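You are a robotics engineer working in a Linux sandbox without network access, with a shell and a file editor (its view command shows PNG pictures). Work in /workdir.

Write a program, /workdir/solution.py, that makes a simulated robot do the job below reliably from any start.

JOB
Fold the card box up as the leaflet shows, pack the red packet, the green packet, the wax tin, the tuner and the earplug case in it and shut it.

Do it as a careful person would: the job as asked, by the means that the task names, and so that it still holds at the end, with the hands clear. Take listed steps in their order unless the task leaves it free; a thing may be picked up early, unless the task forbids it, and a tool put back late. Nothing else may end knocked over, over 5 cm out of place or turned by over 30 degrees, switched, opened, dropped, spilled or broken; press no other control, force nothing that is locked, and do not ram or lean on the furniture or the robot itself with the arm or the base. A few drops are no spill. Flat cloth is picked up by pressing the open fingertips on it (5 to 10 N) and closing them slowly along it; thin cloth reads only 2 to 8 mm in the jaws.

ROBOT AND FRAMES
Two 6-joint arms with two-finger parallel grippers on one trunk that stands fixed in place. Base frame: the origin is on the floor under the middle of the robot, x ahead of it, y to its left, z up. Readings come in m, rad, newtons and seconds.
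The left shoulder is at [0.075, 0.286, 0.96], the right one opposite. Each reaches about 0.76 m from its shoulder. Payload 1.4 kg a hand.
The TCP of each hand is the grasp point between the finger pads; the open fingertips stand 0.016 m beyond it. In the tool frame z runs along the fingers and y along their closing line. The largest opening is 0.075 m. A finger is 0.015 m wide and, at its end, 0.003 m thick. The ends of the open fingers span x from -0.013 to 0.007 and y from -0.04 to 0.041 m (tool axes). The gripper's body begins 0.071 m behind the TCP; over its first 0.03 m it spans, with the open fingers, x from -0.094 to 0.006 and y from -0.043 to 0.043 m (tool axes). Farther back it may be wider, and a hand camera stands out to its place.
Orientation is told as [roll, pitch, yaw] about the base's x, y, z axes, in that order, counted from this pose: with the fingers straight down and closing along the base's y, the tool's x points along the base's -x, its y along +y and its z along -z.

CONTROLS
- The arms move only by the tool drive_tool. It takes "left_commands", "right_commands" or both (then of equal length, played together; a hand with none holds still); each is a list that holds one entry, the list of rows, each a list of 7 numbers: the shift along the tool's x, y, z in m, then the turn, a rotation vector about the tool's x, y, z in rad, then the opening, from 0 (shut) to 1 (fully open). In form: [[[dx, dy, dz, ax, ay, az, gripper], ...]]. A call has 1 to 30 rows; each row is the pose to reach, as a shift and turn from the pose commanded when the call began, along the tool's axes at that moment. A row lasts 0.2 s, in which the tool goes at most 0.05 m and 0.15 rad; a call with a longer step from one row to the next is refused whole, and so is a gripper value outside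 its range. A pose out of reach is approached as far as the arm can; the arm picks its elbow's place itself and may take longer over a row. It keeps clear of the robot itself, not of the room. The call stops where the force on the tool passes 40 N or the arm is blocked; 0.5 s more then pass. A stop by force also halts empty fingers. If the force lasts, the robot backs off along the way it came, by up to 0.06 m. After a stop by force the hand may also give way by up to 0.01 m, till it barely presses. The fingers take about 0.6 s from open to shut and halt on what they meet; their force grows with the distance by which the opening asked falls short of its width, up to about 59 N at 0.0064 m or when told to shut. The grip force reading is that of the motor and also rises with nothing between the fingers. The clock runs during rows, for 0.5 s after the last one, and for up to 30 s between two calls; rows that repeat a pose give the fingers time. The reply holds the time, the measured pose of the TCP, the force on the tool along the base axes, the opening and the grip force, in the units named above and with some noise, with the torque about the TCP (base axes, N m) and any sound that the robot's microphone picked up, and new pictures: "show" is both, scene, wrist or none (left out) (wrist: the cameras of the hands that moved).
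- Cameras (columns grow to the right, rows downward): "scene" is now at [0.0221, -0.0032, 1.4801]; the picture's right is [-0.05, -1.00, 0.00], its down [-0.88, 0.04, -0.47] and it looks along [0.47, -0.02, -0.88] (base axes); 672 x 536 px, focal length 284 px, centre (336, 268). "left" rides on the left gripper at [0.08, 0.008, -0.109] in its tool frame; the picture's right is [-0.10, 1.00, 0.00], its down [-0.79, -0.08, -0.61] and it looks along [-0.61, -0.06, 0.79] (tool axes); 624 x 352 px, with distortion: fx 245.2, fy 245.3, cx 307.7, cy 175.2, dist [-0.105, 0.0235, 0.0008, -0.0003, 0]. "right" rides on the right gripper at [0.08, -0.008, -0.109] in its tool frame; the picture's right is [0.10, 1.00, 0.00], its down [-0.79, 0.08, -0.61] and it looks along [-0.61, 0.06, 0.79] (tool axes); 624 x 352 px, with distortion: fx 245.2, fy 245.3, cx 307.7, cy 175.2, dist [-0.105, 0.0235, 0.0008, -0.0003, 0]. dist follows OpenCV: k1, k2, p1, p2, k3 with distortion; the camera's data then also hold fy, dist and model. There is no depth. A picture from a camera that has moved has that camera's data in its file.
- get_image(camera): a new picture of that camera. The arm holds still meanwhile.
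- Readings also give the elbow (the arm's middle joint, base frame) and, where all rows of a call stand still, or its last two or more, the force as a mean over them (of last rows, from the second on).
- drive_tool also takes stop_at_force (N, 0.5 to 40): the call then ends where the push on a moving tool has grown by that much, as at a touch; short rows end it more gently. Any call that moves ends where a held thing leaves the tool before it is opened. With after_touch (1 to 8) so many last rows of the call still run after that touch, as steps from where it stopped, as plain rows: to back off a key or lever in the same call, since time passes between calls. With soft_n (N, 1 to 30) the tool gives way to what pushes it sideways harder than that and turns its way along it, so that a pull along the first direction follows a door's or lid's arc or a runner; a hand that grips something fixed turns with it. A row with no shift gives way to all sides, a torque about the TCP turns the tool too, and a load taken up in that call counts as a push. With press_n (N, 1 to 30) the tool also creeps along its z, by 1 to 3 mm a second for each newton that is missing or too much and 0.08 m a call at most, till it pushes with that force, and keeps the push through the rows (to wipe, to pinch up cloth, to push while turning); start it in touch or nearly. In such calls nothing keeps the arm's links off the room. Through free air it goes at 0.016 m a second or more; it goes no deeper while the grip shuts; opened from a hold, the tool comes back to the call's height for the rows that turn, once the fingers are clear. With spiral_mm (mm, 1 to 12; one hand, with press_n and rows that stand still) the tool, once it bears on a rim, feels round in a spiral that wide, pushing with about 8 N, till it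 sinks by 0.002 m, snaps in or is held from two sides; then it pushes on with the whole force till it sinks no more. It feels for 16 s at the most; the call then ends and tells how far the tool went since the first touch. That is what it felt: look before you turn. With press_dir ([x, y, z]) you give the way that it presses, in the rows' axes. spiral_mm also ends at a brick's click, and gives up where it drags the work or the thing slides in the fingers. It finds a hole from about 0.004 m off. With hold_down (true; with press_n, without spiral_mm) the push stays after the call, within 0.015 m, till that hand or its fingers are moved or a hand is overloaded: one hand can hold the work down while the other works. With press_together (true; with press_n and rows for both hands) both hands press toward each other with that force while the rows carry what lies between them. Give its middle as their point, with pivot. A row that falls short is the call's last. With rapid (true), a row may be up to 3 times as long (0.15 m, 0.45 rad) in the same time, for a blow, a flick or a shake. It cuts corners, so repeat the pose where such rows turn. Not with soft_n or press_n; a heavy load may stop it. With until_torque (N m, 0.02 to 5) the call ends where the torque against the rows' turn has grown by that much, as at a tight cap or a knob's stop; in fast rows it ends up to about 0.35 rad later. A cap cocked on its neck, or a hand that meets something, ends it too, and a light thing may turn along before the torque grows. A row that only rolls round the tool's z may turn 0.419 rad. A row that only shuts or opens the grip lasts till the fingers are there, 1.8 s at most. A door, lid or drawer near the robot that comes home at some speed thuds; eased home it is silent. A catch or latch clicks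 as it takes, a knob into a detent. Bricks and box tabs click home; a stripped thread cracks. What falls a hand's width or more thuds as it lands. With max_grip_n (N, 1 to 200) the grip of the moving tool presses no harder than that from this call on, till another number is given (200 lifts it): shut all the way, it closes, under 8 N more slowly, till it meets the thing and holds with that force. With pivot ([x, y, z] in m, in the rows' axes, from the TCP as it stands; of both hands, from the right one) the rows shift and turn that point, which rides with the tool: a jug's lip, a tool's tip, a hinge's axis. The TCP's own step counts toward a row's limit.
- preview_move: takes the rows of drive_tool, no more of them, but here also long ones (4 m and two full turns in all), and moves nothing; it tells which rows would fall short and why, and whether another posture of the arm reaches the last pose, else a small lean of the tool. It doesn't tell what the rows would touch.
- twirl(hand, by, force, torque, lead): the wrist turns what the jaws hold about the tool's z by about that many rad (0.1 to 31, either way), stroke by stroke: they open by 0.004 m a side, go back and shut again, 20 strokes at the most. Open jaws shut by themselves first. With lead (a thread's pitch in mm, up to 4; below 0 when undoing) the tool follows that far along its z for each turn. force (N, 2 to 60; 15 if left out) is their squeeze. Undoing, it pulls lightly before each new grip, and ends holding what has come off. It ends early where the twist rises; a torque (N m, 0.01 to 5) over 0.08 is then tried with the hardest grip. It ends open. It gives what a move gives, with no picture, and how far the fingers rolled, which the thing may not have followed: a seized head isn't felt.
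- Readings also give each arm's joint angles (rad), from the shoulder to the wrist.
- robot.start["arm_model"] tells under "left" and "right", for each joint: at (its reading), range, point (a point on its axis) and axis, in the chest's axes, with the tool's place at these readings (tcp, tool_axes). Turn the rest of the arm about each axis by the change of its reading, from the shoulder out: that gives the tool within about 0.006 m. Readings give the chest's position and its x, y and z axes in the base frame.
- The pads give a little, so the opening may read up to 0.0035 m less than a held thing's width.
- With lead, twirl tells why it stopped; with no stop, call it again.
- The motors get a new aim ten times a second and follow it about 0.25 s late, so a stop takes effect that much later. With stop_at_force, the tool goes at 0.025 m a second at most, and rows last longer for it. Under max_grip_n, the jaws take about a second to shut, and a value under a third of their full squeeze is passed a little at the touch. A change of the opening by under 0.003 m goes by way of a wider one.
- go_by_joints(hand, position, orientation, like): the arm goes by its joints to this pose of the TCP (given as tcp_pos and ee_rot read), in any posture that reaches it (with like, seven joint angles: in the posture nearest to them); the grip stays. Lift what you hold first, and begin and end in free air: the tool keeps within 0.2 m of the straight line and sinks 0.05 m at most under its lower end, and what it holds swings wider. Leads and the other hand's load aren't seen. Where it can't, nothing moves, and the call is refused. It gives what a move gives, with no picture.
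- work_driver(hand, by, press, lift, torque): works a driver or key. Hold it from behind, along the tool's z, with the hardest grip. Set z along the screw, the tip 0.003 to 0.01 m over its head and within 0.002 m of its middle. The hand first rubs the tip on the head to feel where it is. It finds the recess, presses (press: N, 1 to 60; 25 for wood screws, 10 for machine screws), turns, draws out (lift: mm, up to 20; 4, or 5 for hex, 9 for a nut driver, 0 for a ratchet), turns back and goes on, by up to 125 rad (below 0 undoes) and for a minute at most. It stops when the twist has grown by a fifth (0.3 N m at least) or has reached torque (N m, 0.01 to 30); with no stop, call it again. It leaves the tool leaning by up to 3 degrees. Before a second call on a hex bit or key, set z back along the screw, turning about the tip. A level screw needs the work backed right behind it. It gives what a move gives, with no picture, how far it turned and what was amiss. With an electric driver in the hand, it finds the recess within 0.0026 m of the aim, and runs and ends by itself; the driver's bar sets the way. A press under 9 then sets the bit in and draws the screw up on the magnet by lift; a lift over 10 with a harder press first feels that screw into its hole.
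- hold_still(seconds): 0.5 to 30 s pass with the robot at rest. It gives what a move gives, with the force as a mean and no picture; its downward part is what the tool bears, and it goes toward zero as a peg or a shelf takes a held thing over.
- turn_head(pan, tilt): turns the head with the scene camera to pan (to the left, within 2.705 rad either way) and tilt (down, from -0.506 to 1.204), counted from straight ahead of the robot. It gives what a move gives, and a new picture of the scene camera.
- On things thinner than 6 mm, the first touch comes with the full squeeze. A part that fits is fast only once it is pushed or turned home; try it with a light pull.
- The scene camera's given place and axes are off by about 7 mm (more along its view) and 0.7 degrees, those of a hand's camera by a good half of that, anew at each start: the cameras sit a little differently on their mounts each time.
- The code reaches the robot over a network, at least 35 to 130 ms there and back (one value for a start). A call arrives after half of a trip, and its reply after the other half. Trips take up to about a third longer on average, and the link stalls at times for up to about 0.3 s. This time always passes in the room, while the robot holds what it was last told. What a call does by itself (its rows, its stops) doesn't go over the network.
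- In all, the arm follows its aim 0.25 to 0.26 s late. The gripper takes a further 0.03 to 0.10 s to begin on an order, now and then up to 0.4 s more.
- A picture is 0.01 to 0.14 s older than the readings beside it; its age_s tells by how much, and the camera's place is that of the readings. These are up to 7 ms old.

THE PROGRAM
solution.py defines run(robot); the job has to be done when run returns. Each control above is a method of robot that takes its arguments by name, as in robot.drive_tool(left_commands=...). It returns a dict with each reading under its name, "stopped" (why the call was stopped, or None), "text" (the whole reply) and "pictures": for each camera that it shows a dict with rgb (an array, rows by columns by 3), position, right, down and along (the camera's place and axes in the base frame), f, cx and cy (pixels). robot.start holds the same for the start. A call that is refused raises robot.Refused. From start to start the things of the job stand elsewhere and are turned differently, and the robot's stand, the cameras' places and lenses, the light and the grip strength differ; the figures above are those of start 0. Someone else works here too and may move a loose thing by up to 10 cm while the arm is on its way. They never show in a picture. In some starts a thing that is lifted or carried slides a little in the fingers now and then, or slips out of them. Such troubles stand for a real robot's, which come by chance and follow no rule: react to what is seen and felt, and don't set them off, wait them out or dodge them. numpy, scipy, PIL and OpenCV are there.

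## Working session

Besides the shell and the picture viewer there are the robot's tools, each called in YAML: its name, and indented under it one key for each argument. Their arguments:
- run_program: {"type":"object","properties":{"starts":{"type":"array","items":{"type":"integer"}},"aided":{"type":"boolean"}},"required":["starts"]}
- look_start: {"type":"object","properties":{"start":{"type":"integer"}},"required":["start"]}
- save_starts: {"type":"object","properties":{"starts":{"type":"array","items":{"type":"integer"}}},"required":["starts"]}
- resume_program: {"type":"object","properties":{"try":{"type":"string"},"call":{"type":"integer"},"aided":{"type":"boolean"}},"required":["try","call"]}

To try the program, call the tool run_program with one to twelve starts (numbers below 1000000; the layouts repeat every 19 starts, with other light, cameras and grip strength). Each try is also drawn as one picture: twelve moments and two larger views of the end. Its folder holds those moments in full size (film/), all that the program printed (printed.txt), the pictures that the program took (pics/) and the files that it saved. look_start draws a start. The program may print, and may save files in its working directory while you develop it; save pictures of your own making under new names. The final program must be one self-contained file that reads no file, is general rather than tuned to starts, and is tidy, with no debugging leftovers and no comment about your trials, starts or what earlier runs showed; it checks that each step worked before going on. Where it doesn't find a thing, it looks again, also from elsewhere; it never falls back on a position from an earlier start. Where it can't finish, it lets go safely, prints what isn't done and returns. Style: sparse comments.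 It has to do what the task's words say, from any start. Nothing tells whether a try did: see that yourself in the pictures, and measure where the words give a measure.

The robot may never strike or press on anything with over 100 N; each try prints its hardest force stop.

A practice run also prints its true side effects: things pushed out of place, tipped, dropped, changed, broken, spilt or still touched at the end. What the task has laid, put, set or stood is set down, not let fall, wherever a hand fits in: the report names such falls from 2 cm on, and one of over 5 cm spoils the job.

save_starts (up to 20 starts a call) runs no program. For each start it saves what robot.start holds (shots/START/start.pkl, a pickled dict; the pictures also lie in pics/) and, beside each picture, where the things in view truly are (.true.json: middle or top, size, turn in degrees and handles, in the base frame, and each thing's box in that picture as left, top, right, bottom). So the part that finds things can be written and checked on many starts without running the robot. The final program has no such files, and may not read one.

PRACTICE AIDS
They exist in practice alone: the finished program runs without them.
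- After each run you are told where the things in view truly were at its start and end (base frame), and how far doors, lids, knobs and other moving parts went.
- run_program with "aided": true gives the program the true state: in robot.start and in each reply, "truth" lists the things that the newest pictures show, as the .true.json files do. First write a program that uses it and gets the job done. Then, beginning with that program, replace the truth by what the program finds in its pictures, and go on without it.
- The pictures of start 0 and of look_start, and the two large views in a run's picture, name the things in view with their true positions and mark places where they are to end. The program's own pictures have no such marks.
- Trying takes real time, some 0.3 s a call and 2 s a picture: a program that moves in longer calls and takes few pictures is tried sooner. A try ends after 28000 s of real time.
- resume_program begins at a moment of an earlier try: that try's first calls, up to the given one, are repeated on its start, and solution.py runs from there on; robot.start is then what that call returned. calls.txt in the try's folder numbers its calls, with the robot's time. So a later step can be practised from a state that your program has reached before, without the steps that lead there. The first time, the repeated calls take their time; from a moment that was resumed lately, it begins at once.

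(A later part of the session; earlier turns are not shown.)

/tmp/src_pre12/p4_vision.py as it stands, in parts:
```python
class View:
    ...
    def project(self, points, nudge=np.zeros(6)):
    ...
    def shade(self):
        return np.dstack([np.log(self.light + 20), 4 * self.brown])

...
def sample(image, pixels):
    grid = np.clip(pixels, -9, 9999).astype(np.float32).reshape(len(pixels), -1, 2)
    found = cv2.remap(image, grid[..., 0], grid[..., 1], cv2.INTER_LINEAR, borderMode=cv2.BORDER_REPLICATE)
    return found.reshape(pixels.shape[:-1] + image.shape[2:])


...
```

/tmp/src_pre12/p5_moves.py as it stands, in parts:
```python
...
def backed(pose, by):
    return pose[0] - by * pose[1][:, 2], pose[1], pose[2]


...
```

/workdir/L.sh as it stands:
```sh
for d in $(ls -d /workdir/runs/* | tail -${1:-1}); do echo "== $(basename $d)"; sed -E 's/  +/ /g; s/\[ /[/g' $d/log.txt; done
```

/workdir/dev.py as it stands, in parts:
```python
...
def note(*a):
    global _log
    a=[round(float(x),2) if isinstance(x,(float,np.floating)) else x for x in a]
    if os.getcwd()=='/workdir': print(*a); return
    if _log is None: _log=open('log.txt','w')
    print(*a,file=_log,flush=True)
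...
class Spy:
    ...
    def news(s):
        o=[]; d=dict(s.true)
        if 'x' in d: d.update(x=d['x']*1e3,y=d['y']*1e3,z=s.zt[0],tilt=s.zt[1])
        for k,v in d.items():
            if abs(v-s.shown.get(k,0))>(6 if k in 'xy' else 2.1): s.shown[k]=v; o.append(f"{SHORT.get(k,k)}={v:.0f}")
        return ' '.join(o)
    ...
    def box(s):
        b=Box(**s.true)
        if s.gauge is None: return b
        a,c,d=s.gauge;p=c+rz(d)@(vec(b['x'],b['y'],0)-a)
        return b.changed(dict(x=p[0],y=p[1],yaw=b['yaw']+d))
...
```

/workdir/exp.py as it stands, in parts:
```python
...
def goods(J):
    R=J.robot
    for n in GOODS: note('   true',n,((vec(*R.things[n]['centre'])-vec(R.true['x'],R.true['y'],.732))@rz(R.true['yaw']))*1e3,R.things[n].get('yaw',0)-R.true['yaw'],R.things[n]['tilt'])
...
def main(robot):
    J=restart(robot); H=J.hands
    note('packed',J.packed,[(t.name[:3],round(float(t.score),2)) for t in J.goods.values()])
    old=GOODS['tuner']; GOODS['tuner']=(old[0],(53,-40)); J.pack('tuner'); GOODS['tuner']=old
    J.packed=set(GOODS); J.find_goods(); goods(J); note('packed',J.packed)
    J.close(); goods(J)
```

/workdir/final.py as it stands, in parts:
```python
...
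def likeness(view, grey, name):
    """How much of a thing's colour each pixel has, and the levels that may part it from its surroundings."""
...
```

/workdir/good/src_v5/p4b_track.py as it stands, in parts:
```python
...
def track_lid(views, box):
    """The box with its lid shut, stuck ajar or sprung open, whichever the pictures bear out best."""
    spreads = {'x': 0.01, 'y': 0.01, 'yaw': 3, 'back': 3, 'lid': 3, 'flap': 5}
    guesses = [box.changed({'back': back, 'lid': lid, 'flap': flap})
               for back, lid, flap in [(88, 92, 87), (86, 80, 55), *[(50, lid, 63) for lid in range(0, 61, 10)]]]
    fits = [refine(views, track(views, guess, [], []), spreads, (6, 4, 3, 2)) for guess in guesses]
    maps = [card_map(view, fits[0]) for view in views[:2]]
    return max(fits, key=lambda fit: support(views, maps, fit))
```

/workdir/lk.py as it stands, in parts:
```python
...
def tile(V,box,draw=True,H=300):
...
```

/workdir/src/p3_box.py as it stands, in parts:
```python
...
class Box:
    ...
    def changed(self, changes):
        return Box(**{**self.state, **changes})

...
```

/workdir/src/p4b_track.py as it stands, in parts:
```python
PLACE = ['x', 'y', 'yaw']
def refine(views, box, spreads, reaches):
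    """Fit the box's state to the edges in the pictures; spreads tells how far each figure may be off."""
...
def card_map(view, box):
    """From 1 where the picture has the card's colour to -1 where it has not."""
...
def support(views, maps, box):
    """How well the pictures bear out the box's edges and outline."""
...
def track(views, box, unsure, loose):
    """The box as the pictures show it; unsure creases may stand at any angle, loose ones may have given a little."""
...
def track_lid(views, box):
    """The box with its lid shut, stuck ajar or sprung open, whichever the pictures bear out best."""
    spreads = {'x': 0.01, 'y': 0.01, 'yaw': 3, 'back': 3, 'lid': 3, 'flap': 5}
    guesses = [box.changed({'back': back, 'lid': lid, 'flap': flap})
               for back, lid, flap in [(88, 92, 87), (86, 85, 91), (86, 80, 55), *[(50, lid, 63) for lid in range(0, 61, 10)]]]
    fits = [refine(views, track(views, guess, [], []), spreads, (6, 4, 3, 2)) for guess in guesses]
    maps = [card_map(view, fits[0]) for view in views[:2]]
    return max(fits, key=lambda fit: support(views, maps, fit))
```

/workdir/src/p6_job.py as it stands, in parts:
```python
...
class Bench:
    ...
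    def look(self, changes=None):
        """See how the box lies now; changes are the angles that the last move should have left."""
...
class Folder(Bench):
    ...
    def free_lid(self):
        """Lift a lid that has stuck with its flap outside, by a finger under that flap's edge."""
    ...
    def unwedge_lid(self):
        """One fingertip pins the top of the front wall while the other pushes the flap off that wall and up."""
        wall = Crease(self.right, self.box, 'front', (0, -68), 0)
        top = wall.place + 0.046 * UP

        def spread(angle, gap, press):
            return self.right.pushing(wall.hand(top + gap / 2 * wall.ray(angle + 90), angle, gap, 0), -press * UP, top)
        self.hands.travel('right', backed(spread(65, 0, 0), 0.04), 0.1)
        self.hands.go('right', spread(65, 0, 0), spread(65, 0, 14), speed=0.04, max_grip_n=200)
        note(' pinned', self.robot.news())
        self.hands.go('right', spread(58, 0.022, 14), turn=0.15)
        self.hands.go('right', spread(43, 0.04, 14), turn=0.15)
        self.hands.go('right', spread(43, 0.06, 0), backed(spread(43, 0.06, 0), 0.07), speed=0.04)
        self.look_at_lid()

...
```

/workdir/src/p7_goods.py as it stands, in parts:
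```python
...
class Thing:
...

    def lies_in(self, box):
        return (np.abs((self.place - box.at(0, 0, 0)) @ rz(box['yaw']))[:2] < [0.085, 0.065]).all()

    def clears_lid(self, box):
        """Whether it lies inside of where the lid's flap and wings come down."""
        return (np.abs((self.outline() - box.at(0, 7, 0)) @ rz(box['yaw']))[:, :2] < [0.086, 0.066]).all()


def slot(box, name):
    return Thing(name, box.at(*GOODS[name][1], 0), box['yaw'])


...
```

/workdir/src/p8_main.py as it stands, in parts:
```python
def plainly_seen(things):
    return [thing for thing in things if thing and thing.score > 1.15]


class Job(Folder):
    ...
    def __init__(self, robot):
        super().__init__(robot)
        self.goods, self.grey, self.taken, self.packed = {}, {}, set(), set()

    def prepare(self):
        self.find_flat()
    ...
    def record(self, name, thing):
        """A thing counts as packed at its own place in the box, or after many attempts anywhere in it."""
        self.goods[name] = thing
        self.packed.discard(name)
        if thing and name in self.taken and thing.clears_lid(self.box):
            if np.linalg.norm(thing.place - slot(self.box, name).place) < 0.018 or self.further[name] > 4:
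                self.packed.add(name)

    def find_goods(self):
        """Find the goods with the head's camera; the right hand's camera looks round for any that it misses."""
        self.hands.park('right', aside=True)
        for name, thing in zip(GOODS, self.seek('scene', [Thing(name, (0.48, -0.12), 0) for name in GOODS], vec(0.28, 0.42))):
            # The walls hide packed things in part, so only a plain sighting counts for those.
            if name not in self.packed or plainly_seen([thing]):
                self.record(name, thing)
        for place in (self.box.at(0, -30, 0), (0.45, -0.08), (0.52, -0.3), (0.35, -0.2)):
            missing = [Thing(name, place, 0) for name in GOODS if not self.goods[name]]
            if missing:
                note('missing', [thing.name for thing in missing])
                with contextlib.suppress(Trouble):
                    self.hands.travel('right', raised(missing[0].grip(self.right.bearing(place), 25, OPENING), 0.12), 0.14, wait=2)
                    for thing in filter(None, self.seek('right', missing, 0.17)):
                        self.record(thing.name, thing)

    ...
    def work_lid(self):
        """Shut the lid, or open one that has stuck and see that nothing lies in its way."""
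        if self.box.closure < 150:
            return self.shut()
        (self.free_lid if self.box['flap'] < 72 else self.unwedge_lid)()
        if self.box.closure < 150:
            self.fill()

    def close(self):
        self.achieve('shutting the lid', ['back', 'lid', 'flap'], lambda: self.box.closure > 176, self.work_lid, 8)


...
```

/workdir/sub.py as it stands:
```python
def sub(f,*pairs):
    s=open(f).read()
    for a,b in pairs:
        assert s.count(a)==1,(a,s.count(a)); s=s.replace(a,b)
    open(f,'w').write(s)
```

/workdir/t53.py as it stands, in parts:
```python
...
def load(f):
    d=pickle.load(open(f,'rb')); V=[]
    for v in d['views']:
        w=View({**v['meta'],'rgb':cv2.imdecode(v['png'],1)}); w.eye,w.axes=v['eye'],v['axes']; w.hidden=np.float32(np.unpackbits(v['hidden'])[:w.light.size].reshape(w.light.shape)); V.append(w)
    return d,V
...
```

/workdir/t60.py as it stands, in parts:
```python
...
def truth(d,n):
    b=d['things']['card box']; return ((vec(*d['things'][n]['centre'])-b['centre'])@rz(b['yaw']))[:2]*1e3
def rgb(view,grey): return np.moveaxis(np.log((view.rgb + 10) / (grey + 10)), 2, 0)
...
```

```bash
cd /workdir && ls runs/115_start517/*.pkl | tr '\n' ' '; head -12 t53.py; cat lk.py | head -30; cat > t62.py <<'E'
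from t53 import *
d=pickle.load(open('runs/115_start517/seek585.pkl','rb')); b=Box(**d['box'])
for t in d['found']: print(t and (t.name,((t.place-b.at(0,0,0))@rz(b['yaw']))[:2]*1e3,t.yaw-b['yaw'],t.score))
d,V=load('runs/115_start517/look609.pkl'); box=Box(**d['prior']); T=Box(**d['true'])
spreads = {'x': 0.01, 'y': 0.01, 'yaw': 3, 'back': 3, 'lid': 3, 'flap': 5}
maps=[card_map(v,T) for v in V[:2]]
def show(n,b): print(n,(b.place-T.place)*[1e3,1e3,1],[round(b[k]) for k in('back','lid','flap')],round(support(V,maps,b)),[round(support([v],maps[i:i+1],b)) for i,v in enumerate(V)])
show('true',T)
for g in [(88,92,87),(86,85,91),(86,80,55)]:
    g=box.changed(dict(zip(('back','lid','flap'),g))); show('guess',g); t=track(V,g,[],[]); show(' track',t); show(' fit',refine(V,t,spreads,(6,4,3,2))); show(' direct',refine(V,g,spreads,(6,4,3,2)))
E
python t62.py; sed -n 88,135p src/p4_vision.py
```

```text
runs/115_start517/look558.pkl runs/115_start517/look582.pkl runs/115_start517/look609.pkl runs/115_start517/seek560.pkl runs/115_start517/seek562.pkl runs/115_start517/seek584.pkl runs/115_start517/seek585.pkl runs/115_start517/state585.pkl import sys,dev
from dev import *
from multiprocessing import Pool
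def load(f):
    d=pickle.load(open(f,'rb')); V=[]
    for v in d['views']:
        w=View({**v['meta'],'rgb':cv2.imdecode(v['png'],1)}); w.eye,w.axes=v['eye'],v['axes']; w.hidden=np.float32(np.unpackbits(v['hidden'])[:w.light.size].reshape(w.light.shape)); V.append(w)
    return d,V
def one(f):
    d=pickle.load(open(f,'rb'))
    if not d['true'] or not 30<d['prior']['back']<60 or d['true']['back']>60: return []
    d,V=load(f); ch=d['changes'] or {}; g=Box(**d['prior']).changed(ch); t=d['true']; o=[]
from dev import *
def load(f):
    D=pickle.load(open(f,'rb')); V=[]
    for d in D['views']:
        v=View({**d['meta'],'rgb':cv2.imdecode(d['png'],1)}); v.eye,v.axes=d['eye'],d['axes']; v.hidden=np.unpackbits(d['hidden']).reshape(v.light.shape).astype(np.float32); V.append(v)
    return D,V
def tile(V,box,draw=True,H=300):
    o=[]
    for k,v in enumerate(V):
        P=box.edges(v.eye)[0]; px=v.project(P); lo=np.maximum(px.min(0)-8,0).astype(int); hi=np.minimum(px.max(0)+8,v.light.shape[::-1]).astype(int)
        im=v.rgb.copy(); im[v.hidden>0]*=vec(.6,.6,1.5); im=im[lo[1]:hi[1],lo[0]:hi[0]]; W=(330,480,560)[k]*H//300; s=min(H/im.shape[0],W/im.shape[1])
        im=cv2.warpAffine((im*170/np.percentile(im,90)).clip(0,255).astype(np.uint8),np.array([[s,0,0],[0,s,0.]]),(W,H),flags=cv2.INTER_CUBIC)
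        if draw:
            for p in (px-lo)*s: cv2.circle(im,tuple(np.int32(np.round(p))),0,(0,255,0))
        o.append(im)
    return np.hstack(o)
def show(tiles): cv2.imwrite('view/m.png',np.vstack(tiles)[...,::-1])
if __name__=='__main__':
    import sys
    T=[]
    for f in sys.argv[1:]:
        D,V=load(f); T.append(tile(V,refine(V[:1],Box(**D['true']),{'x':.01,'y':.01,'yaw':3},(4,3,2))))
    show(T)
('red packet', array([-40.2,  32.3]), np.float64(87.7986742015659), np.float64(1.5481534004211426))
('green packet', array([34.1, 46.2]), np.float64(87.7986742015659), np.float64(1.6100125312805176))
('wax tin', array([  4., -29.]), np.float64(3.798674201565902), np.float64(1.6789085865020752))
('tuner', array([ 52.7, -37.7]), np.float64(95.7986742015659), np.float64(1.0207762718200684))
('earplug case', array([-52. , -30.7]), np.float64(95.7986742015659), np.float64(1.7395448684692383))
true [0. 0. 0.] [86, 85, 91] 574 [248, 328, -1]
guess [ 5.3  0.6 -0.2] [88, 92, 87] 566 [251, 322, -7]
 track [8.7 7.3 1. ] [88, 92, 87] 538 [228, 306, 3]
 fit [8.1 6.4 1. ] [93, 96, 84] 566 [240, 326, 1]
 direct [7.  4.5 1.4] [89, 92, 87] 563 [244, 320, -2]
guess [ 5.3  0.6 -0.2] [86, 85, 91] 556 [246, 318, -8]
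 track [9.3 7.7 1.2] [86, 85, 91] 515 [215, 296, 4]
 fit [7.8 6.3 1.5] [91, 87, 91] 551 [238, 312, 1]
 direct [ 2.  -1.6 -0.6] [87, 86, 93] 588 [258, 333, -4]
guess [ 5.3  0.6 -0.2] [86, 80, 55] 536 [233, 311, -8]
 track [9.2 5.9 1.5] [86, 80, 55] 537 [228, 303, 6]
 fit [ 7.4  3.5 -0.9] [77, 80, 75] 519 [221, 299, -1]
 direct [ 1.8 -1.6 -0.5] [85, 79, 63] 591 [255, 337, -2]


def edges_in(view, box):
    """The box's edges that a camera sees, with their pixels, outward normals and lengths in the picture."""
    points, out, along, crease, outline, panel = box.edges(view.eye)
    pixels = view.project(points)
    run = view.project(points + 0.001 * along) - pixels
    normal = unit(run[:, ::-1] * [1, -1] + 1e-9)
    normal *= np.sign(((view.project(points + 0.001 * out) - pixels) * normal).sum(1))[:, None]
    return points, outline, crease, panel, pixels, normal, np.linalg.norm(run, axis=1)


def match_edges(view, box, reach):
    """Seek the box's edges and creases in the picture, within reach pixels of where they should be."""
    points, outline, crease, panel, pixels, normal, _ = edges_in(view, box)
    lines = pixels[:, None] + normal[:, None] * np.arange(-reach - 2, reach + 2.1, 0.25)[None, :, None]
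    light = np.log(sample(view.light, lines) + 1)
    fall = -gaussian_filter1d(sample(view.brown, lines), 4, order=1, mode='nearest') / 0.004
    dip = gaussian_filter1d(light, 8, order=2, mode='nearest', truncate=8) / 0.00025
    change = np.hypot(gaussian_filter1d(light, 3, order=1, mode='nearest') / 0.008, fall)
    flat = points[:, 2] < TABLE + 1.5 * CARD
    flat &= ~crease | (np.abs([box[name] for name in PANELS])[panel] < 30)
    score = np.where(flat[:, None], np.where(crease[:, None], dip, fall), change)[:, 8:-8]
    best, each = score.argmax(1), np.arange(len(score))
    found = lines[each, best + 8]
    good = (score[each, best] > 1) & (best > 0) & (best < score.shape[1] - 1) & view.sees(found) & view.sees(pixels)
    good &= np.where(crease, flat & (reach <= 10), outline | (reach <= 4))
    return points[good], found[good], normal[good], panel[good]


def align_camera(view, box, shift, turn, reaches):
    """Correct the camera by the flat blank; returns the covariance of its pose, or None."""
    for reach in reaches:
        points, found, normal, _ = match_edges(view, box, reach)
        if len(points) < 60:
            return None
        fit = least_squares(lambda n: np.r_[((view.project(points, n) - found) * normal).sum(1), n[:3] / shift, n[3:] / turn],
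                            np.zeros(6), loss='cauchy', f_scale=reach / 6, x_scale=0.02)
        view.shift(fit.x)
    if np.median(np.abs(fit.fun)) > 0.5 or len(points) < 150:
        return None
    return np.linalg.inv(fit.jac.T @ fit.jac)


def swing_camera(view, box):
    """Turn a badly known camera roughly onto the blank."""
    points, out, _, _, keep, _ = box.edges(view.eye)
    inner, outer = (points - 0.01 * out)[keep], (points + 0.01 * out)[keep]
```

```bash
cd /workdir && cat > t63.py <<'E'
from lk import *
T=[]
for f in ['runs/115_start517/look609.pkl','runs/114_start517/look607.pkl']:
    D,V=load(f); b=Box(**D['true']); T+= [tile(V,b,False),tile(V,b)]
show(T)
E
python t63.py
```

```text
(no output)
```

View /workdir/view/m.png

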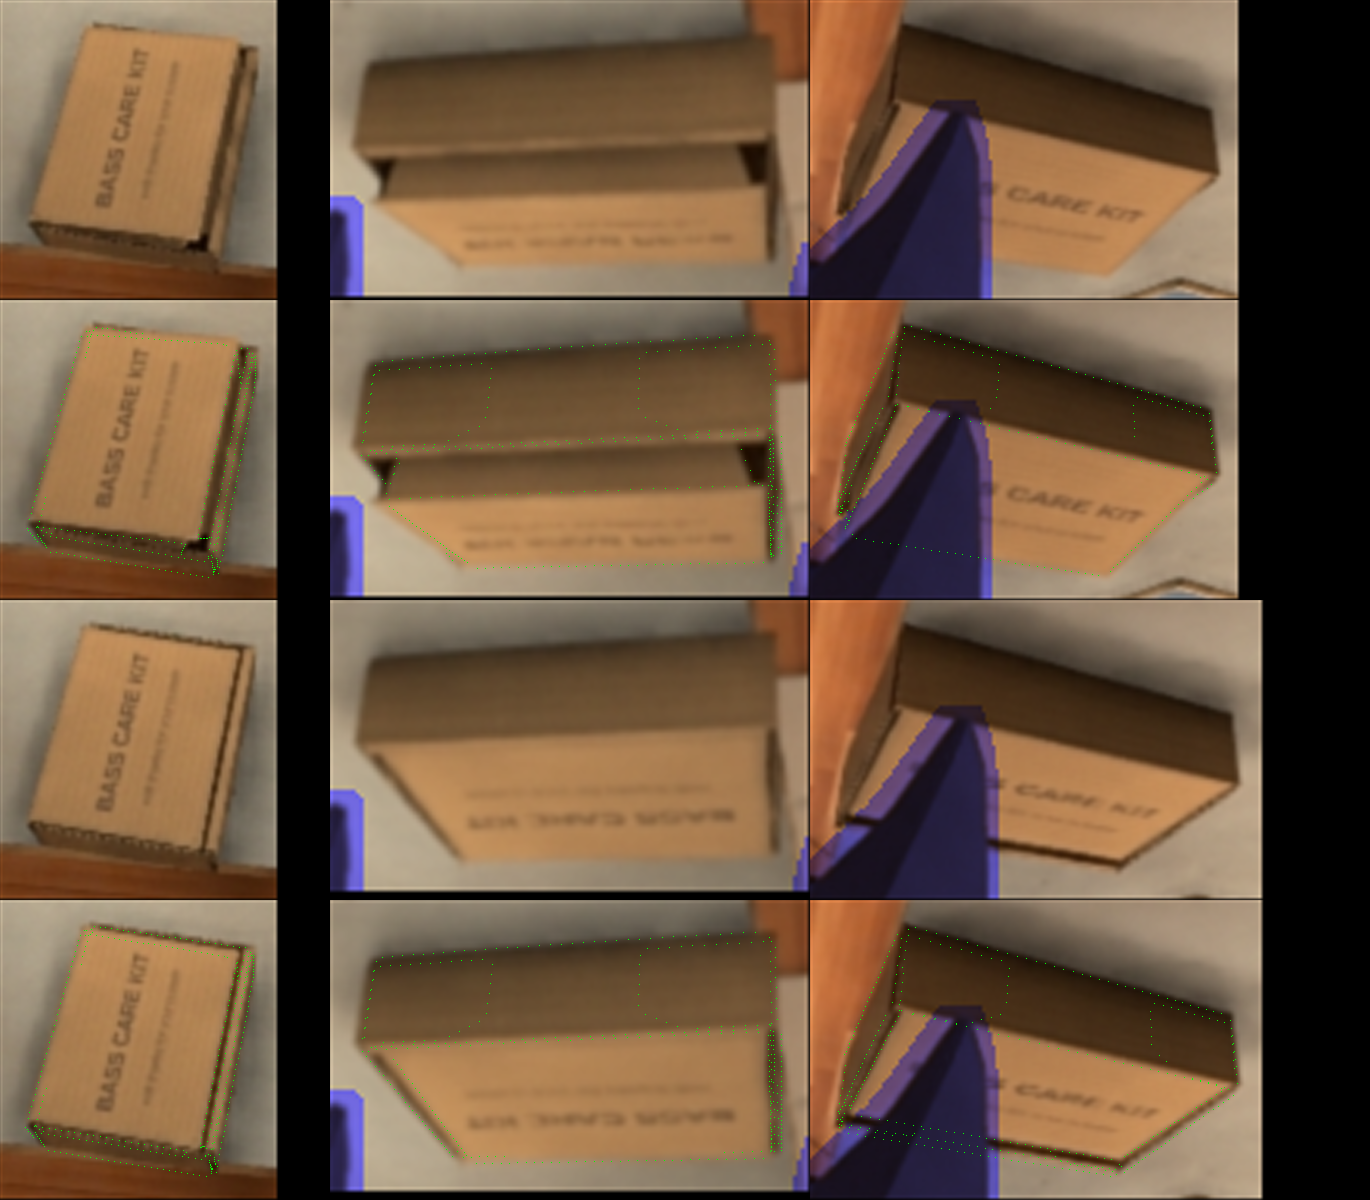

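```bash
cd /workdir && for r in 115_start517 114_start517 111_start515 111_start517 105_start413 106_start413 107_start413 108_start413 104_start40{1,5,6} 104_start41{1,3,5}; do echo $r $(grep " shut:" runs/$r/trace.txt | awk '{print $2,$3,$4}' | tail -8 | awk '{k=$1; n[k]=n[k]" "$2; o[NR]=k} END {print n[o[NR-1]]}'); done
```

```text
115_start517 l(-13,39,47) l(-13,39,47) l(-13,40,46) l(-14,40,47) l(-14,40,46)
114_start517 l(-13,43,41)
111_start515 l(-13,43,43)
111_start517 l(-13,44,41)
105_start413 l(-11,45,41)
106_start413 l(-15,45,40)
107_start413 l(-14,45,40)
108_start413 l(-14,43,40)
104_start401 l(-11,43,43)
104_start405 l(-11,44,41)
104_start406 l(-11,44,41)
104_start411 l(-11,44,42)
104_start413 l(-7,22,59) l(-7,22,58) l(-7,23,58) l(-7,23,57) l(-7,24,57)
104_start415 l(-10,43,42)
```

```bash
cd /workdir && cat > t64.py <<'E'
from t53 import *
def one(f):
    d=pickle.load(open(f,'rb'))
    if not d['changes'] or d['changes'].get('lid',0)<80: return []
    d,V=load(f); box=Box(**d['prior']); t=d['true']; v=V[1]; fit=track_lid(V,box)
    def s(b,y,z): return np.median(sample(v.light,v.project(np.array([b.at(x,y,z) for x in range(-50,51,5)]))))
    return [f"{f[5:-12]} {t and [round(t[k]) for k in('back','lid','flap')]} fit {[round(fit[k]) for k in('back','lid','flap')]} moved {t and ((Box(**t).place-box.place)*[1e3,1e3,1]).round().astype(int)} err {t and ((fit.place-Box(**t).place)*[1e3,1e3,1]).round().astype(int)} wall {s(fit,-73,25):.0f} top {s(fit,50,52):.0f} band {[int(s(fit,-60,z)) for z in (50,54,58,62)]}".replace(', ',' ')]
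if __name__=='__main__':
    F=sorted(sum((glob.glob(f'runs/{a}*/look[5-9]*.pkl') for a in sys.argv[1:]),[]))
    print('\n'.join(sum(Pool(2).map(one,F,4),[])))
E
time timeout 550 python t64.py 08[3-9] 09 1
```

```text
083_start20 [87 95 85] fit [90 93 87] moved [-1  1  0] err [0 5 0] wall 172 top 289 band [291 292 291 282]
083_start24 [87 94 86] fit [89 87 96] moved [-1  2  0] err [2 2 2] wall 157 top 288 band [293 292 292 291]
083_start25 [87 95 84] fit [91 92 87] moved [-2  0  0] err [0 6 1] wall 157 top 286 band [285 287 287 286]
083_start31 [87 95 85] fit [91 93 87] moved [-1  1  0] err [1 4 1] wall 176 top 214 band [220 221 222 219]
083_start32 [87 95 85] fit [91 93 87] moved [-1  0  1] err [1 4 0] wall 178 top 258 band [271 269 267 267]
083_start34 [87 95 85] fit [91 92 87] moved [-4  2  0] err [1 4 1] wall 182 top 343 band [343 344 343 337]
083_start36 [87 94 86] fit [91 92 87] moved [-1  2  0] err [0 5 1] wall 168 top 282 band [298 298 296 294]
088_start40 [87 95 84] fit [89 91 87] moved [-1  1  0] err [1 4 1] wall 185 top 262 band [267 266 265 260]
088_start41 [87 95 85] fit [90 93 87] moved [-3 -2  0] err [0 6 0] wall 151 top 266 band [273 273 272 261]
088_start42 [87 95 84] fit [91 92 87] moved [0 0 0] err [1 5 1] wall 164 top 245 band [251 251 251 249]
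088_start47 [87 94 85] fit [91 92 87] moved [-1  2  0] err [1 5 2] wall 168 top 320 band [321 322 321 320]
088_start48 [87 94 86] fit [87 87 95] moved [-1  1  0] err [2 0 0] wall 205 top 357 band [363 365 364 361]
088_start49 [87 94 85] fit [91 93 87] moved [ 0 -1  0] err [-1  5  1] wall 146 top 276 band [290 290 289 277]
088_start52 [87 95 85] fit [90 91 87] moved [-1  0  0] err [0 7 1] wall 156 top 281 band [285 285 286 287]
088_start54 [87 95 85] fit [91 93 86] moved [-1  0  0] err [0 5 1] wall 146 top 221 band [226 225 225 219]
088_start56 [87 94 85] fit [92 92 87] moved [0 0 0] err [0 5 2] wall 167 top 269 band [285 284 280 277]
097_start59 [87 95 85] fit [89 93 87] moved [-1  1  0] err [2 2 0] wall 170 top 266 band [261 263 267 266]
097_start62 [87 95 85] fit [91 92 87] moved [-1  0  0] err [0 5 0] wall 252 top 325 band [332 329 327 323]
097_start63 [87 95 85] fit [90 91 87] moved [ 0 -2  1] err [-1  6 -1] wall 175 top 294 band [294 296 296 292]
097_start64 [87 95 85] fit [89 92 86] moved [0 0 0] err [-1  5  0] wall 206 top 302 band [316 315 314 307]
097_start65 [87 94 86] fit [89 90 87] moved [0 0 0] err [1 5 0] wall 163 top 319 band [327 329 329 328]
097_start69 [87 95 85] fit [90 92 86] moved [-1 -1  0] err [1 6 1] wall 150 top 241 band [245 245 243 240]
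097_start70 [87 95 84] fit [90 92 87] moved [-2  3  0] err [0 3 1] wall 145 top 237 band [249 245 246 241]
097_start72 [87 94 85] fit [90 93 87] moved [-2  3 -1] err [1 5 1] wall 148 top 247 band [246 245 245 235]
097_start74 [87 94 85] fit [90 92 86] moved [0 0 1] err [0 5 0] wall 183 top 350 band [358 357 357 352]
097_start77 [87 95 85] fit [89 93 92] moved [ 0 -1  0] err [-1  2  1] wall 206 top 350 band [361 359 359 358]
101_start204 [87 94 85] fit [91 92 87] moved [-1  1  0] err [1 5 1] wall 223 top 343 band [347 347 347 345]
101_start209 [87 94 86] fit [90 92 86] moved [-1 -1  0] err [1 5 0] wall 197 top 334 band [339 337 337 330]
101_start21 [87 95 85] fit [91 92 87] moved [1 1 0] err [0 4 1] wall 165 top 254 band [260 259 259 257]
101_start210 [87 95 85] fit [90 91 86] moved [ 0 -1  0] err [0 5 1] wall 172 top 331 band [340 340 337 334]
101_start211 [87 95 84] fit [91 93 87] moved [-1  0  1] err [1 5 0] wall 173 top 270 band [273 272 271 265]
101_start212 [87 95 84] fit [90 93 86] moved [0 0 1] err [-1  7  0] wall 161 top 246 band [247 246 245 231]
101_start213 [87 95 85] fit [91 86 92] moved [-3 -1  0] err [1 5 1] wall 156 top 258 band [267 266 265 264]
101_start215 [87 95 85] fit [89 91 86] moved [1 1 0] err [0 5 1] wall 194 top 317 band [321 322 322 320]
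101_start217 [87 95 85] fit [89 92 86] moved [-1  3  0] err [1 6 0] wall 118 top 255 band [262 260 260 252]
104_start401 [87 94 85] fit [89 87 91] moved [0 1 0] err [0 1 0] wall 171 top 284 band [294 293 291 290]
104_start405 [87 95 85] fit [91 93 87] moved [0 0 0] err [1 5 1] wall 160 top 313 band [293 292 293 285]
104_start406 [87 95 85] fit [90 93 87] moved [1 2 1] err [0 5 0] wall 141 top 243 band [245 245 245 234]
104_start411 [87 95 84] fit [91 92 87] moved [1 0 1] err [0 7 0] wall 162 top 308 band [303 303 303 292]
104_start413 [52 52 61] fit [50 54 63] moved [ 0 -1  0] err [ 1  0 -1] wall 156 top 158 band [113 158 179 182]
104_start413 [86 81 52] fit [85 82 53] moved [ 4 12 -1] err [ 2 -1  0] wall 153 top 297 band [282 283 280 284]
104_start413 [86 81 49] fit [87 81 51] moved [-2 16  1] err [3 0 0] wall 143 top 277 band [262 265 261 265]
104_start415 [87 94 86] fit [91 93 86] moved [0 1 0] err [0 6 1] wall 150 top 244 band [247 248 246 244]
105_start413 [87 95 84] fit [92 92 87] moved [0 2 0] err [1 7 0] wall 159 top 285 band [284 286 286 272]
106_start413 [86 81 52] fit [86 81 53] moved [-6  0  2] err [ 2 -1  0] wall 159 top 313 band [289 292 287 291]
106_start413 [51 53 52] fit [49 53 56] moved [-2  1  0] err [ 2 -2  0] wall 183 top 196 band [153 219 236 232]
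106_start413 [53 54 54] fit [51 55 57] moved [ 5 -4 -1] err [ 2 -2  0] wall 169 top 178 band [151 195 218 198]
106_start413 [87 95 84] fit [90 92 87] moved [3 3 1] err [2 2 2] wall 159 top 304 band [306 305 304 300]
107_start413 [86 81 52] fit [86 81 53] moved [-6  0  2] err [2 0 0] wall 172 top 336 band [309 313 308 313]
107_start413 [51 53 52] fit [49 53 55] moved [-2  0  0] err [ 2 -1  0] wall 177 top 188 band [142 209 230 222]
107_start413 [53 54 54] fit [50 57 54] moved [ 2 -4  0] err [ 2 -1  0] wall 159 top 163 band [136 181 189 185]
107_start413 [87 96 84] fit [90 92 87] moved [6 2 1] err [0 5 0] wall 180 top 332 band [334 333 332 312]
108_start413 [86 81 52] fit [86 81 53] moved [-6  0  2] err [ 2 -1  0] wall 172 top 336 band [309 312 308 313]
108_start413 [50 52 52] fit [49 53 56] moved [-2  1  0] err [ 2 -1  0] wall 178 top 188 band [150 213 227 213]
108_start413 [87 95 84] fit [91 92 87] moved [ 2 -1  0] err [2 5 0] wall 179 top 328 band [329 328 328 308]
111_start515 [87 95 84] fit [90 92 86] moved [-1  2  1] err [-1  5  0] wall 151 top 227 band [227 227 224 224]
111_start517 [87 95 85] fit [90 92 87] moved [-4  2  0] err [1 6 1] wall 144 top 249 band [253 254 254 247]
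114_start517 [87 94 85] fit [90 92 87] moved [-4  1  0] err [1 4 1] wall 199 top 336 band [346 347 345 343]
115_start517 [86 85 91] fit [93 96 84] moved [-5 -1  0] err [8 6 1] wall 175 top 298 band [162 179 191 210]
real	0m47.967s
user	1m32.880s
sys	0m0.431s
```

```bash
cd /workdir && python - <<'E'
from sub import sub
sub('src/p4b_track.py',
("[(88, 92, 87), (86, 85, 91), (86, 80, 55),","[(88, 92, 87), (86, 80, 55),"),
("""    return max(fits, key=lambda fit: support(views, maps, fit))
""","""    best = max(fits, key=lambda fit: support(views, maps, fit))
    # A flap that is in but not right down shows as a band of the front wall's shade.
    bands = np.array([[best.at(x, y, z) for x in range(-50, 51, 5)] for y, z in ((-73, 25), (-60, 53), (50, 52))])
    wall, flap, top = np.median(sample(views[1].light, views[1].project(bands)), 1)
    if best.closure > 150 and abs(flap - top) > 2 * abs(flap - wall) + 0.06 * top:
        return refine(views, box.changed({'back': 86, 'lid': 85, 'flap': 91}), {key: spreads[key] for key in PLACE}, (6, 4, 3, 2))
    return best
"""))
sub('src/p7_goods.py',
("def clears_lid(self, box):","def clears_lid(self, box, spare):"),
("[:, :2] < [0.086, 0.066]).all()","[:, :2] + spare < [0.086, 0.067]).all()"))
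sub('src/p8_main.py',
("""set(), set()
""","""set(), set()
        self.spare = 0.0
"""),
("""        if thing and name in self.taken and thing.clears_lid(self.box):
            if np.linalg.norm(thing.place - slot(self.box, name).place) < 0.018 or self.further[name] > 4:
""","""        if thing and name in self.taken and thing.lies_in(self.box):
            if thing.lies_near(slot(self.box, name)) and thing.clears_lid(self.box, self.spare) or self.further[name] > 4:
"""),
("""            # The walls hide packed things in part, so only a plain sighting counts for those.
            if name not in self.packed or plainly_seen([thing]):
""","""            # Packed things lie in the walls' shade, so a faint sighting does not count for those.
            if name not in self.packed or plainly_seen([thing]) or thing and thing.score > 0.9 and thing.lies_near(self.goods[name]):
"""),
("""        (self.free_lid if self.box['flap'] < 72 else self.unwedge_lid)()
""","""        if self.box['flap'] < 72:
            self.free_lid()
        else:
            self.spare = 0.003
            self.unwedge_lid()
"""),
("self.box.closure > 176","self.box.closure > 174"))
sub('src/p7_goods.py',
("""    def lies_in(self, box):""","""    def lies_near(self, other):
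        return np.linalg.norm(self.place - other.place) < 0.018

    def lies_in(self, box):"""))
E
```

```text
(no output)
```

resume_program:
  try: "110_start517"
  call: 594
  aided: true

```text
start 517: the program ran to its end; ended at 1842 s after 143 calls; force stops 0; side effects: none; picture: runs/116_start517/film.png
truly, at the start (base frame, m): card box middle [0.444, 0.169, 0.721], turned -102.0 degrees; red packet middle [0.593, -0.152, 0.734], turned -20.0 degrees; card box inside top [0.446, 0.168, 0.723], turned -102.0 degrees; green packet middle [0.677, -0.182, 0.734], turned -20.0 degrees; wax tin middle [0.568, -0.217, 0.734], turned -20.0 degrees; tuner middle [0.652, -0.247, 0.734], turned -20.0 degrees; earplug case middle [0.587, -0.296, 0.734], turned -20.0 degrees; card box right front ear middle [0.326, 0.077, 0.721], turned to -0.0 degrees (shut 90.0, open 0.0); card box right side middle [0.421, 0.057, 0.721], turned to 0.0 degrees (shut 90.0, open 0.0); card box front wall middle [0.352, 0.188, 0.721], turned to -0.0 degrees (shut 90.0, open 0.0); card box wall top middle [0.326, 0.193, 0.721], turned to -0.0 degrees (shut 90.0, open 0.0); card box inner wall middle [0.302, 0.198, 0.721], turned to 0.0 degrees (shut 90.0, open 0.0); card box right back ear middle [0.513, 0.038, 0.721], turned to 0.0 degrees (shut 90.0, open 0.0); card box back wall middle [0.536, 0.15, 0.721], turned to -0.0 degrees (shut 90.0, open 0.0); card box left front ear middle [0.372, 0.3, 0.721], turned to -0.0 degrees (shut 90.0, open 0.0); card box left side middle [0.467, 0.28, 0.721], turned to 0.0 degrees (shut 90.0, open 0.0)
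truly, at the end (base frame, m): card box middle [0.346, 0.191, 0.721], turned -9.0 degrees; card box back wall middle [0.358, 0.263, 0.744], turned to 86.4 degrees (shut 90.0, open 0.0); card box left lid wing middle [0.26, 0.208, 0.759], turned to 88.1 degrees (shut 90.0, open 0.0); card box lid middle [0.348, 0.199, 0.776], turned to 85.4 degrees (shut 90.0, open 0.0); card box left side middle [0.256, 0.205, 0.744], turned to 89.3 degrees (shut 90.0, open 0.0); card box right lid wing middle [0.433, 0.18, 0.759], turned to 87.9 degrees (shut 90.0, open 0.0); card box lid flap middle [0.337, 0.132, 0.767], turned to 91.0 degrees (shut 90.0, open 0.0); card box wall top middle [0.335, 0.123, 0.766], turned to 91.1 degrees (shut 90.0, open 0.0); card box right side middle [0.437, 0.176, 0.744], turned to 89.3 degrees (shut 90.0, open 0.0); card box front wall middle [0.335, 0.12, 0.744], turned to 89.3 degrees (shut 90.0, open 0.0); goods tray middle [0.61, -0.232, 0.726], turned -20.0 degrees
truly, parts that move: card box right front ear turns from 90 (shut) to 0 (open) degrees: -0 at the start, -0 to -0 on the way, -0 at the end; card box right side turns from 90 (shut) to 0 (open) degrees: 0 at the start, 0 to 89.4 on the way, 89.3 at the end; card box front wall turns from 90 (shut) to 0 (open) degrees: -0 at the start, -0 to 90.5 on the way, 89.3 at the end; card box wall top turns from 90 (shut) to 0 (open) degrees: -0 at the start, -0 to 91.1 on the way, 91.1 at the end; card box inner wall turns from 90 (shut) to 0 (open) degrees: 0 at the start, 0 to 88.5 on the way, 88.1 at the end; card box right back ear turns from 90 (shut) to 0 (open) degrees: 0 at the start, 0 to 90.3 on the way, 89.3 at the end; card box back wall turns from 90 (shut) to 0 (open) degrees: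 -0 at the start, -0 to 90.6 on the way, 86.4 at the end; card box left front ear turns from 90 (shut) to 0 (open) degrees: -0 at the start, -0 to -0 on the way, -0 at the end
```

```bash
cd /workdir; sh L.sh 1 | tail -n +17 | grep -v "true [rgwe]"; grep unwedge $(ls -d runs/* | tail -1)/trace.txt | cut -c1-150
```

```text
 tuner 1.29 [410. 97.] 88 [0.7, 0.03, 39.0, 20.0, 86.0, 20.0]
 tuner 1.29 [410. 97.] 88 [0.9, 0.03, 39.0, 20.0, 86.0, 20.0]
 grip 29.6 21.0 [-0.9 0.2 -1.8]
 put 29.6 [-0.1 0.8 -0.1]
 > !x+3 !top-9 !inner+8
 seen [54.2 -35.9] 0.97 true [53.5 -37.5 0. ] 89.0
 true tuner [53.5 -37.5 0. ] 89.0 0
packed {'red packet', 'tuner', 'earplug case', 'green packet', 'wax tin'}
@585 shutting the lid
 short -3.13
 pushed rbe=90 back=85 lid=71 flap=106
 short -3.21
 > lbe=89 lid=85 flap=91 | seen 86 85 91 [0.6 -2.1 1. ]
@609 shutting the lid
 pinned 
 > y=139 back=49 lid=47 flap=70 | seen 46 49 71 [2.3 -1.8 0.9]
@620 shutting the lid
 short -5.58
 pushed back=84 lw=88 lid=74 flap=97
 short -3.76
 > lid=86 flap=91 | seen 86 85 91 [1.4 -2.5 0. ]
@644 shutting the lid
 pinned 
 > y=151 | seen 86 85 91 [1.2 -5.8 -1.1]
@653 shutting the lid
 pinned 
 > y=162 | seen 86 85 91 [0.7 -8.4 -0.4]
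@662 shutting the lid
 pinned 
 > y=171 | seen 86 85 91 [-0. -4.3 0.1]
@671 shutting the lid
 pinned 
 > x=345 y=183 yaw=-8 | seen 86 85 91 [-1.5 -9.3 0.4]
@680 shutting the lid
 pinned 
 > y=191 | seen 86 85 91 [-1.1 -9.4 0.7]
ERR ['close:125', 'achieve:38'] Failure('shutting the lid')
END 689 calls 194 s wall 28 s cpu
610 unwedge_lid:470 r(-1,-86,85) e(-1,-1,2) F(3,1,-1) g11.6/0 
611 unwedge_lid:471 r(-1,-73,45) e(18,36,47) F(-1,-2,16) g0.1/44 
612 unwedge_lid:473 r(-3,-72,40) e(18,29,40) F(2,-3,11) g22.0/2 y=132 back=49 lid=47 flap=70
613 unwedge_lid:474 r(-4,-73,32) e(18,23,31) F(2,-0,7) g39.8/2 
614 unwedge_lid:475 r(1,-97,115) e(0,2,-2) F(3,2,-1) g60.3/0 y=139
645 unwedge_lid:470 r(0,-86,85) e(0,-2,1) F(2,0,-1) g0.1/39 
646 unwedge_lid:471 r(-1,-74,45) e(18,37,48) F(-1,-2,14) g0.1/40 
647 unwedge_lid:473 r(-21,-100,6) e(0,5,9) F(4,0,5) g21.9/0 
648 unwedge_lid:474 r(-19,-95,14) e(5,4,16) F(1,-5,9) g39.8/0 
649 unwedge_lid:475 r(1,-97,115) e(1,2,-2) F(2,1,-1) g59.8/0 y=151
654 unwedge_lid:470 r(-1,-87,85) e(-1,-2,1) F(-1,-2,1) g0.1/39 
655 unwedge_lid:471 r(-15,-109,2) e(3,7,8) F(3,2,2) g0.1/40 
656 unwedge_lid:473 r(-15,-98,6) e(6,10,11) F(3,3,3) g22.1/0 
657 unwedge_lid:474 r(-14,-92,14) e(9,11,19) F(-0,-2,7) g40.1/0 
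658 unwedge_lid:475 r(0,-98,115) e(0,1,-2) F(1,2,-2) g59.8/0 y=162
663 unwedge_lid:470 r(-1,-86,85) e(-1,-1,2) F(-1,-2,1) g0.1/43 
664 unwedge_lid:471 r(-16,-109,1) e(3,7,9) F(-1,-1,4) g0.1/43 
665 unwedge_lid:473 r(-15,-98,6) e(5,11,13) F(1,2,4) g21.7/0 
666 unwedge_lid:474 r(-14,-92,14) e(9,12,21) F(2,-0,7) g39.4/0 
667 unwedge_lid:475 r(1,-97,115) e(1,2,-2) F(1,1,-1) g60.4/0 y=171
672 unwedge_lid:470 r(-1,-87,84) e(-1,-3,1) F(-1,-3,-1) g0.0/43 
673 unwedge_lid:471 r(-14,-109,1) e(5,10,11) F(-1,-1,3) g0.0/43 
674 unwedge_lid:473 r(-13,-98,6) e(7,13,15) F(2,3,4) g21.3/0 
675 unwedge_lid:474 r(-13,-92,14) e(11,14,24) F(1,-1,8) g39.6/0 
676 unwedge_lid:475 r(0,-97,115) e(0,1,-2) F(2,3,-1) g59.9/0 x=345 y=183 yaw=-8
681 unwedge_lid:470 r(-1,-87,85) e(-1,-2,2) F(-4,-5,1) g0.3/42 
682 unwedge_lid:471 r(-13,-109,1) e(5,10,13) F(-0,-2,4) g0.3/42 
683 unwedge_lid:473 r(-11,-98,6) e(8,13,16) F(-1,-2,6) g21.3/0 
684 unwedge_lid:474 r(-12,-91,14) e(12,16,26) F(2,-1,7) g42.2/0 
685 unwedge_lid:475 r(0,-97,116) e(0,1,-1) F(3,4,-3) g59.6/0 y=191
```

```bash
cd /workdir && cat > t65.py <<'E'
from t60 import *
T=[]
for f in sys.argv[1:]:
    d,v=load(f); b=Box(**d['box']); print(f,truth(d,'tuner'))
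    for t in d['found'][2:4]: print(t and (t.name,((t.place-b.at(0,0,0))@rz(b['yaw']))[:2]*1e3,round(t.yaw-b['yaw']),round(float(t.score),2)))
    u,w=np.int32(v.project(b.at(20,-10,20))); c=likeness(v,d['grey'],'tuner')[0]; r,g,bl=rgb(v,d['grey'])
    ims=[v.rgb*2,np.dstack([c*200]*3),np.dstack([(0.6-(r-bl))*300]*3)]
    T.append(np.hstack([cv2.resize(i[w-35:w+35,u-35:u+35].clip(0,255).astype(np.uint8),None,fx=5,fy=5,interpolation=cv2.INTER_CUBIC) for i in ims]))
cv2.imwrite('view/m.png',np.vstack(T)[...,::-1])
E
python t65.py runs/116_start517/seek585.pkl runs/116_start517/seek620.pkl runs/088_start41/seek620.pkl
```

```text
runs/116_start517/seek585.pkl [ 53.5 -37.5]
('wax tin', array([  4.5, -28.1]), 4, 1.67)
('tuner', array([ 51. , -34.1]), 88, 0.96)
runs/116_start517/seek620.pkl [ 52.6 -38.6]
('wax tin', array([  5.2, -31.5]), 4, 1.64)
('tuner', array([ 51.4, -32.5]), 92, 0.93)
runs/088_start41/seek620.pkl [ 55.5 -28. ]
('wax tin', array([  3.1, -31. ]), -1, 1.48)
('tuner', array([ 49.1, -32. ]), 87, 1.07)
```

View /workdir/view/m.png

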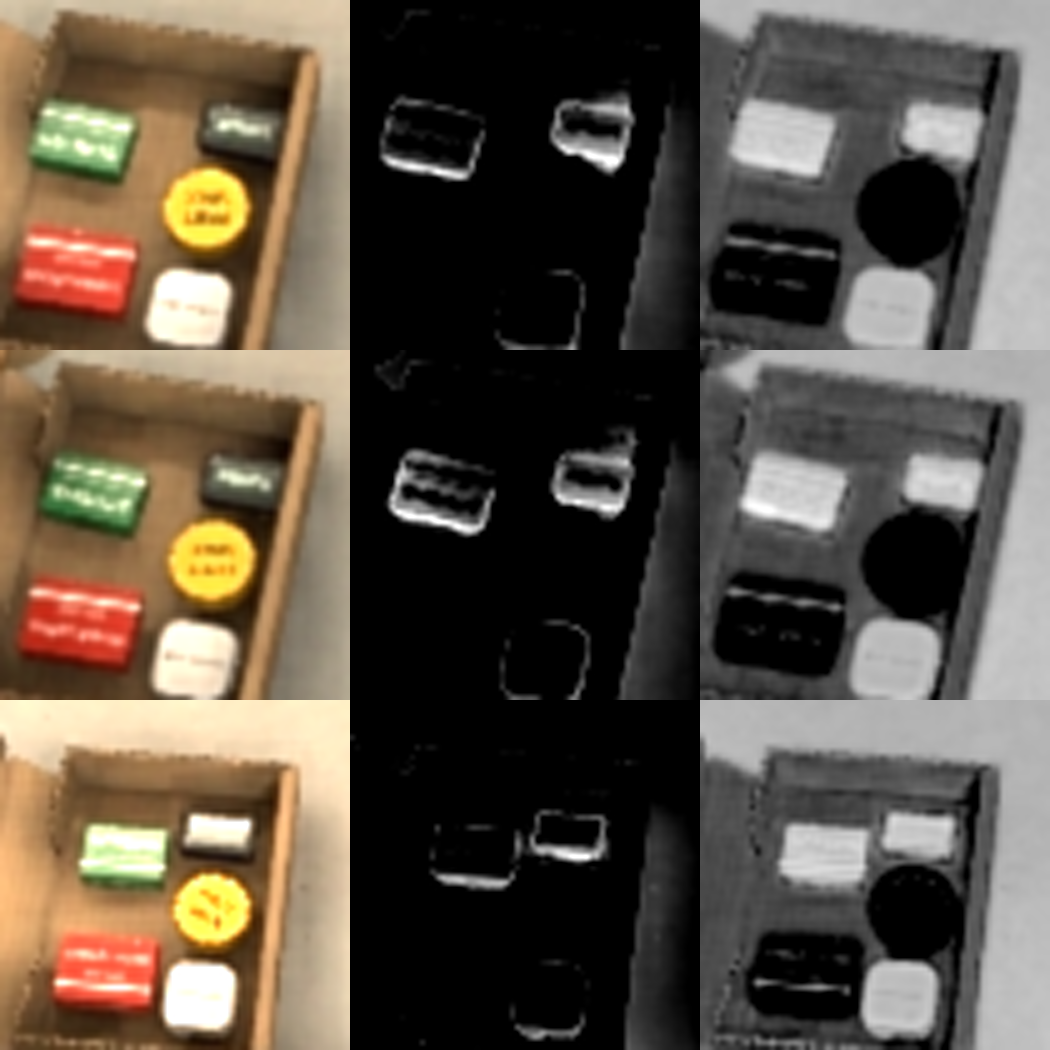

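```bash
cd /workdir && python - <<'E'
from sub import sub
sub('src/p7_goods.py',("box.at(0, 7, 0)","box.at(0, 8, 0)"),("[0.086, 0.067]","[0.086, 0.0655]"))
sub('src/p6_job.py',
("'front', (0, -68), 0)\n        top","'front', (0, -60), 0)\n        top"),
("-press * UP, top)","-press * (UP + 0.2 * wall.way), top)"),
("""        self.hands.go('right', spread(65, 0, 0), spread(65, 0, 14), speed=0.04, max_grip_n=200)
        note(' pinned', self.robot.news())
        self.hands.go('right', spread(58, 0.022, 14), turn=0.15)
        self.hands.go('right', spread(43, 0.04, 14), turn=0.15)
        self.hands.go('right', spread(43, 0.06, 0), backed(spread(43, 0.06, 0), 0.07), speed=0.04)
""","""        self.hands.go('right', spread(65, 0, 0), spread(65, 0, 12), speed=0.04, max_grip_n=200)
        self.hands.go('right', spread(55, 0.028, 12), turn=0.12, wait=3)
        self.hands.go('right', spread(55, 0.028, 0), backed(spread(55, 0.028, 0), 0.07), speed=0.05)
"""))
sub('exp.py',("    J.close(); goods(J)\n","""    J.fill=lambda: None
    for k in range(5): J.work_lid()
    del J.fill
    J.close(); goods(J)
"""))
E
```

```text
(no output)
```

resume_program:
  try: "110_start517"
  call: 594
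  aided: true

```text
start 517: the program ran to its end; ended at 1947 s after 203 calls; force stops 0; side effects: none; picture: runs/117_start517/film.png
truly, at the start (base frame, m): card box middle [0.444, 0.169, 0.721], turned -102.0 degrees; red packet middle [0.593, -0.152, 0.734], turned -20.0 degrees; card box inside top [0.446, 0.168, 0.723], turned -102.0 degrees; green packet middle [0.677, -0.182, 0.734], turned -20.0 degrees; wax tin middle [0.568, -0.217, 0.734], turned -20.0 degrees; tuner middle [0.652, -0.247, 0.734], turned -20.0 degrees; earplug case middle [0.587, -0.296, 0.734], turned -20.0 degrees; card box right front ear middle [0.326, 0.077, 0.721], turned to -0.0 degrees (shut 90.0, open 0.0); card box right side middle [0.421, 0.057, 0.721], turned to 0.0 degrees (shut 90.0, open 0.0); card box front wall middle [0.352, 0.188, 0.721], turned to -0.0 degrees (shut 90.0, open 0.0); card box wall top middle [0.326, 0.193, 0.721], turned to -0.0 degrees (shut 90.0, open 0.0); card box inner wall middle [0.302, 0.198, 0.721], turned to 0.0 degrees (shut 90.0, open 0.0); card box right back ear middle [0.513, 0.038, 0.721], turned to 0.0 degrees (shut 90.0, open 0.0); card box back wall middle [0.536, 0.15, 0.721], turned to -0.0 degrees (shut 90.0, open 0.0); card box left front ear middle [0.372, 0.3, 0.721], turned to -0.0 degrees (shut 90.0, open 0.0); card box left side middle [0.467, 0.28, 0.721], turned to 0.0 degrees (shut 90.0, open 0.0)
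truly, at the end (base frame, m): card box inside top [0.341, 0.118, 0.723], turned 0.0 degrees; card box wall top middle [0.341, 0.047, 0.766], turned to 93.0 degrees (shut 90.0, open 0.0); card box front wall middle [0.341, 0.044, 0.744], turned to 89.4 degrees (shut 90.0, open 0.0); card box back wall middle [0.341, 0.188, 0.744], turned to 87.4 degrees (shut 90.0, open 0.0); card box inner wall middle [0.341, 0.051, 0.744], turned to 86.1 degrees (shut 90.0, open 0.0); card box lid flap middle [0.341, 0.056, 0.743], turned to 84.7 degrees (shut 90.0, open 0.0); card box left side middle [0.249, 0.116, 0.744], turned to 89.7 degrees (shut 90.0, open 0.0); card box left lid wing middle [0.253, 0.121, 0.747], turned to 87.7 degrees (shut 90.0, open 0.0); card box lid middle [0.341, 0.123, 0.764], turned to 94.9 degrees (shut 90.0, open 0.0); card box right side middle [0.433, 0.116, 0.744], turned to 89.7 degrees (shut 90.0, open 0.0); goods tray middle [0.61, -0.232, 0.726], turned -20.0 degrees
truly, parts that move: card box right front ear turns from 90 (shut) to 0 (open) degrees: -0 at the start, -0 to -0 on the way, -0 at the end; card box right side turns from 90 (shut) to 0 (open) degrees: 0 at the start, 0 to 89.7 on the way, 89.7 at the end; card box front wall turns from 90 (shut) to 0 (open) degrees: -0 at the start, -0 to 90.3 on the way, 89.4 at the end; card box wall top turns from 90 (shut) to 0 (open) degrees: -0 at the start, -0 to 93 on the way, 93 at the end; card box inner wall turns from 90 (shut) to 0 (open) degrees: 0 at the start, 0 to 88.5 on the way, 86.1 at the end; card box right back ear turns from 90 (shut) to 0 (open) degrees: 0 at the start, 0 to 90.2 on the way, 89.5 at the end; card box back wall turns from 90 (shut) to 0 (open) degrees: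 -0 at the start, -0 to 90.6 on the way, 87.4 at the end; card box left front ear turns from 90 (shut) to 0 (open) degrees: -0 at the start, -0 to -0 on the way, -0 at the end
```

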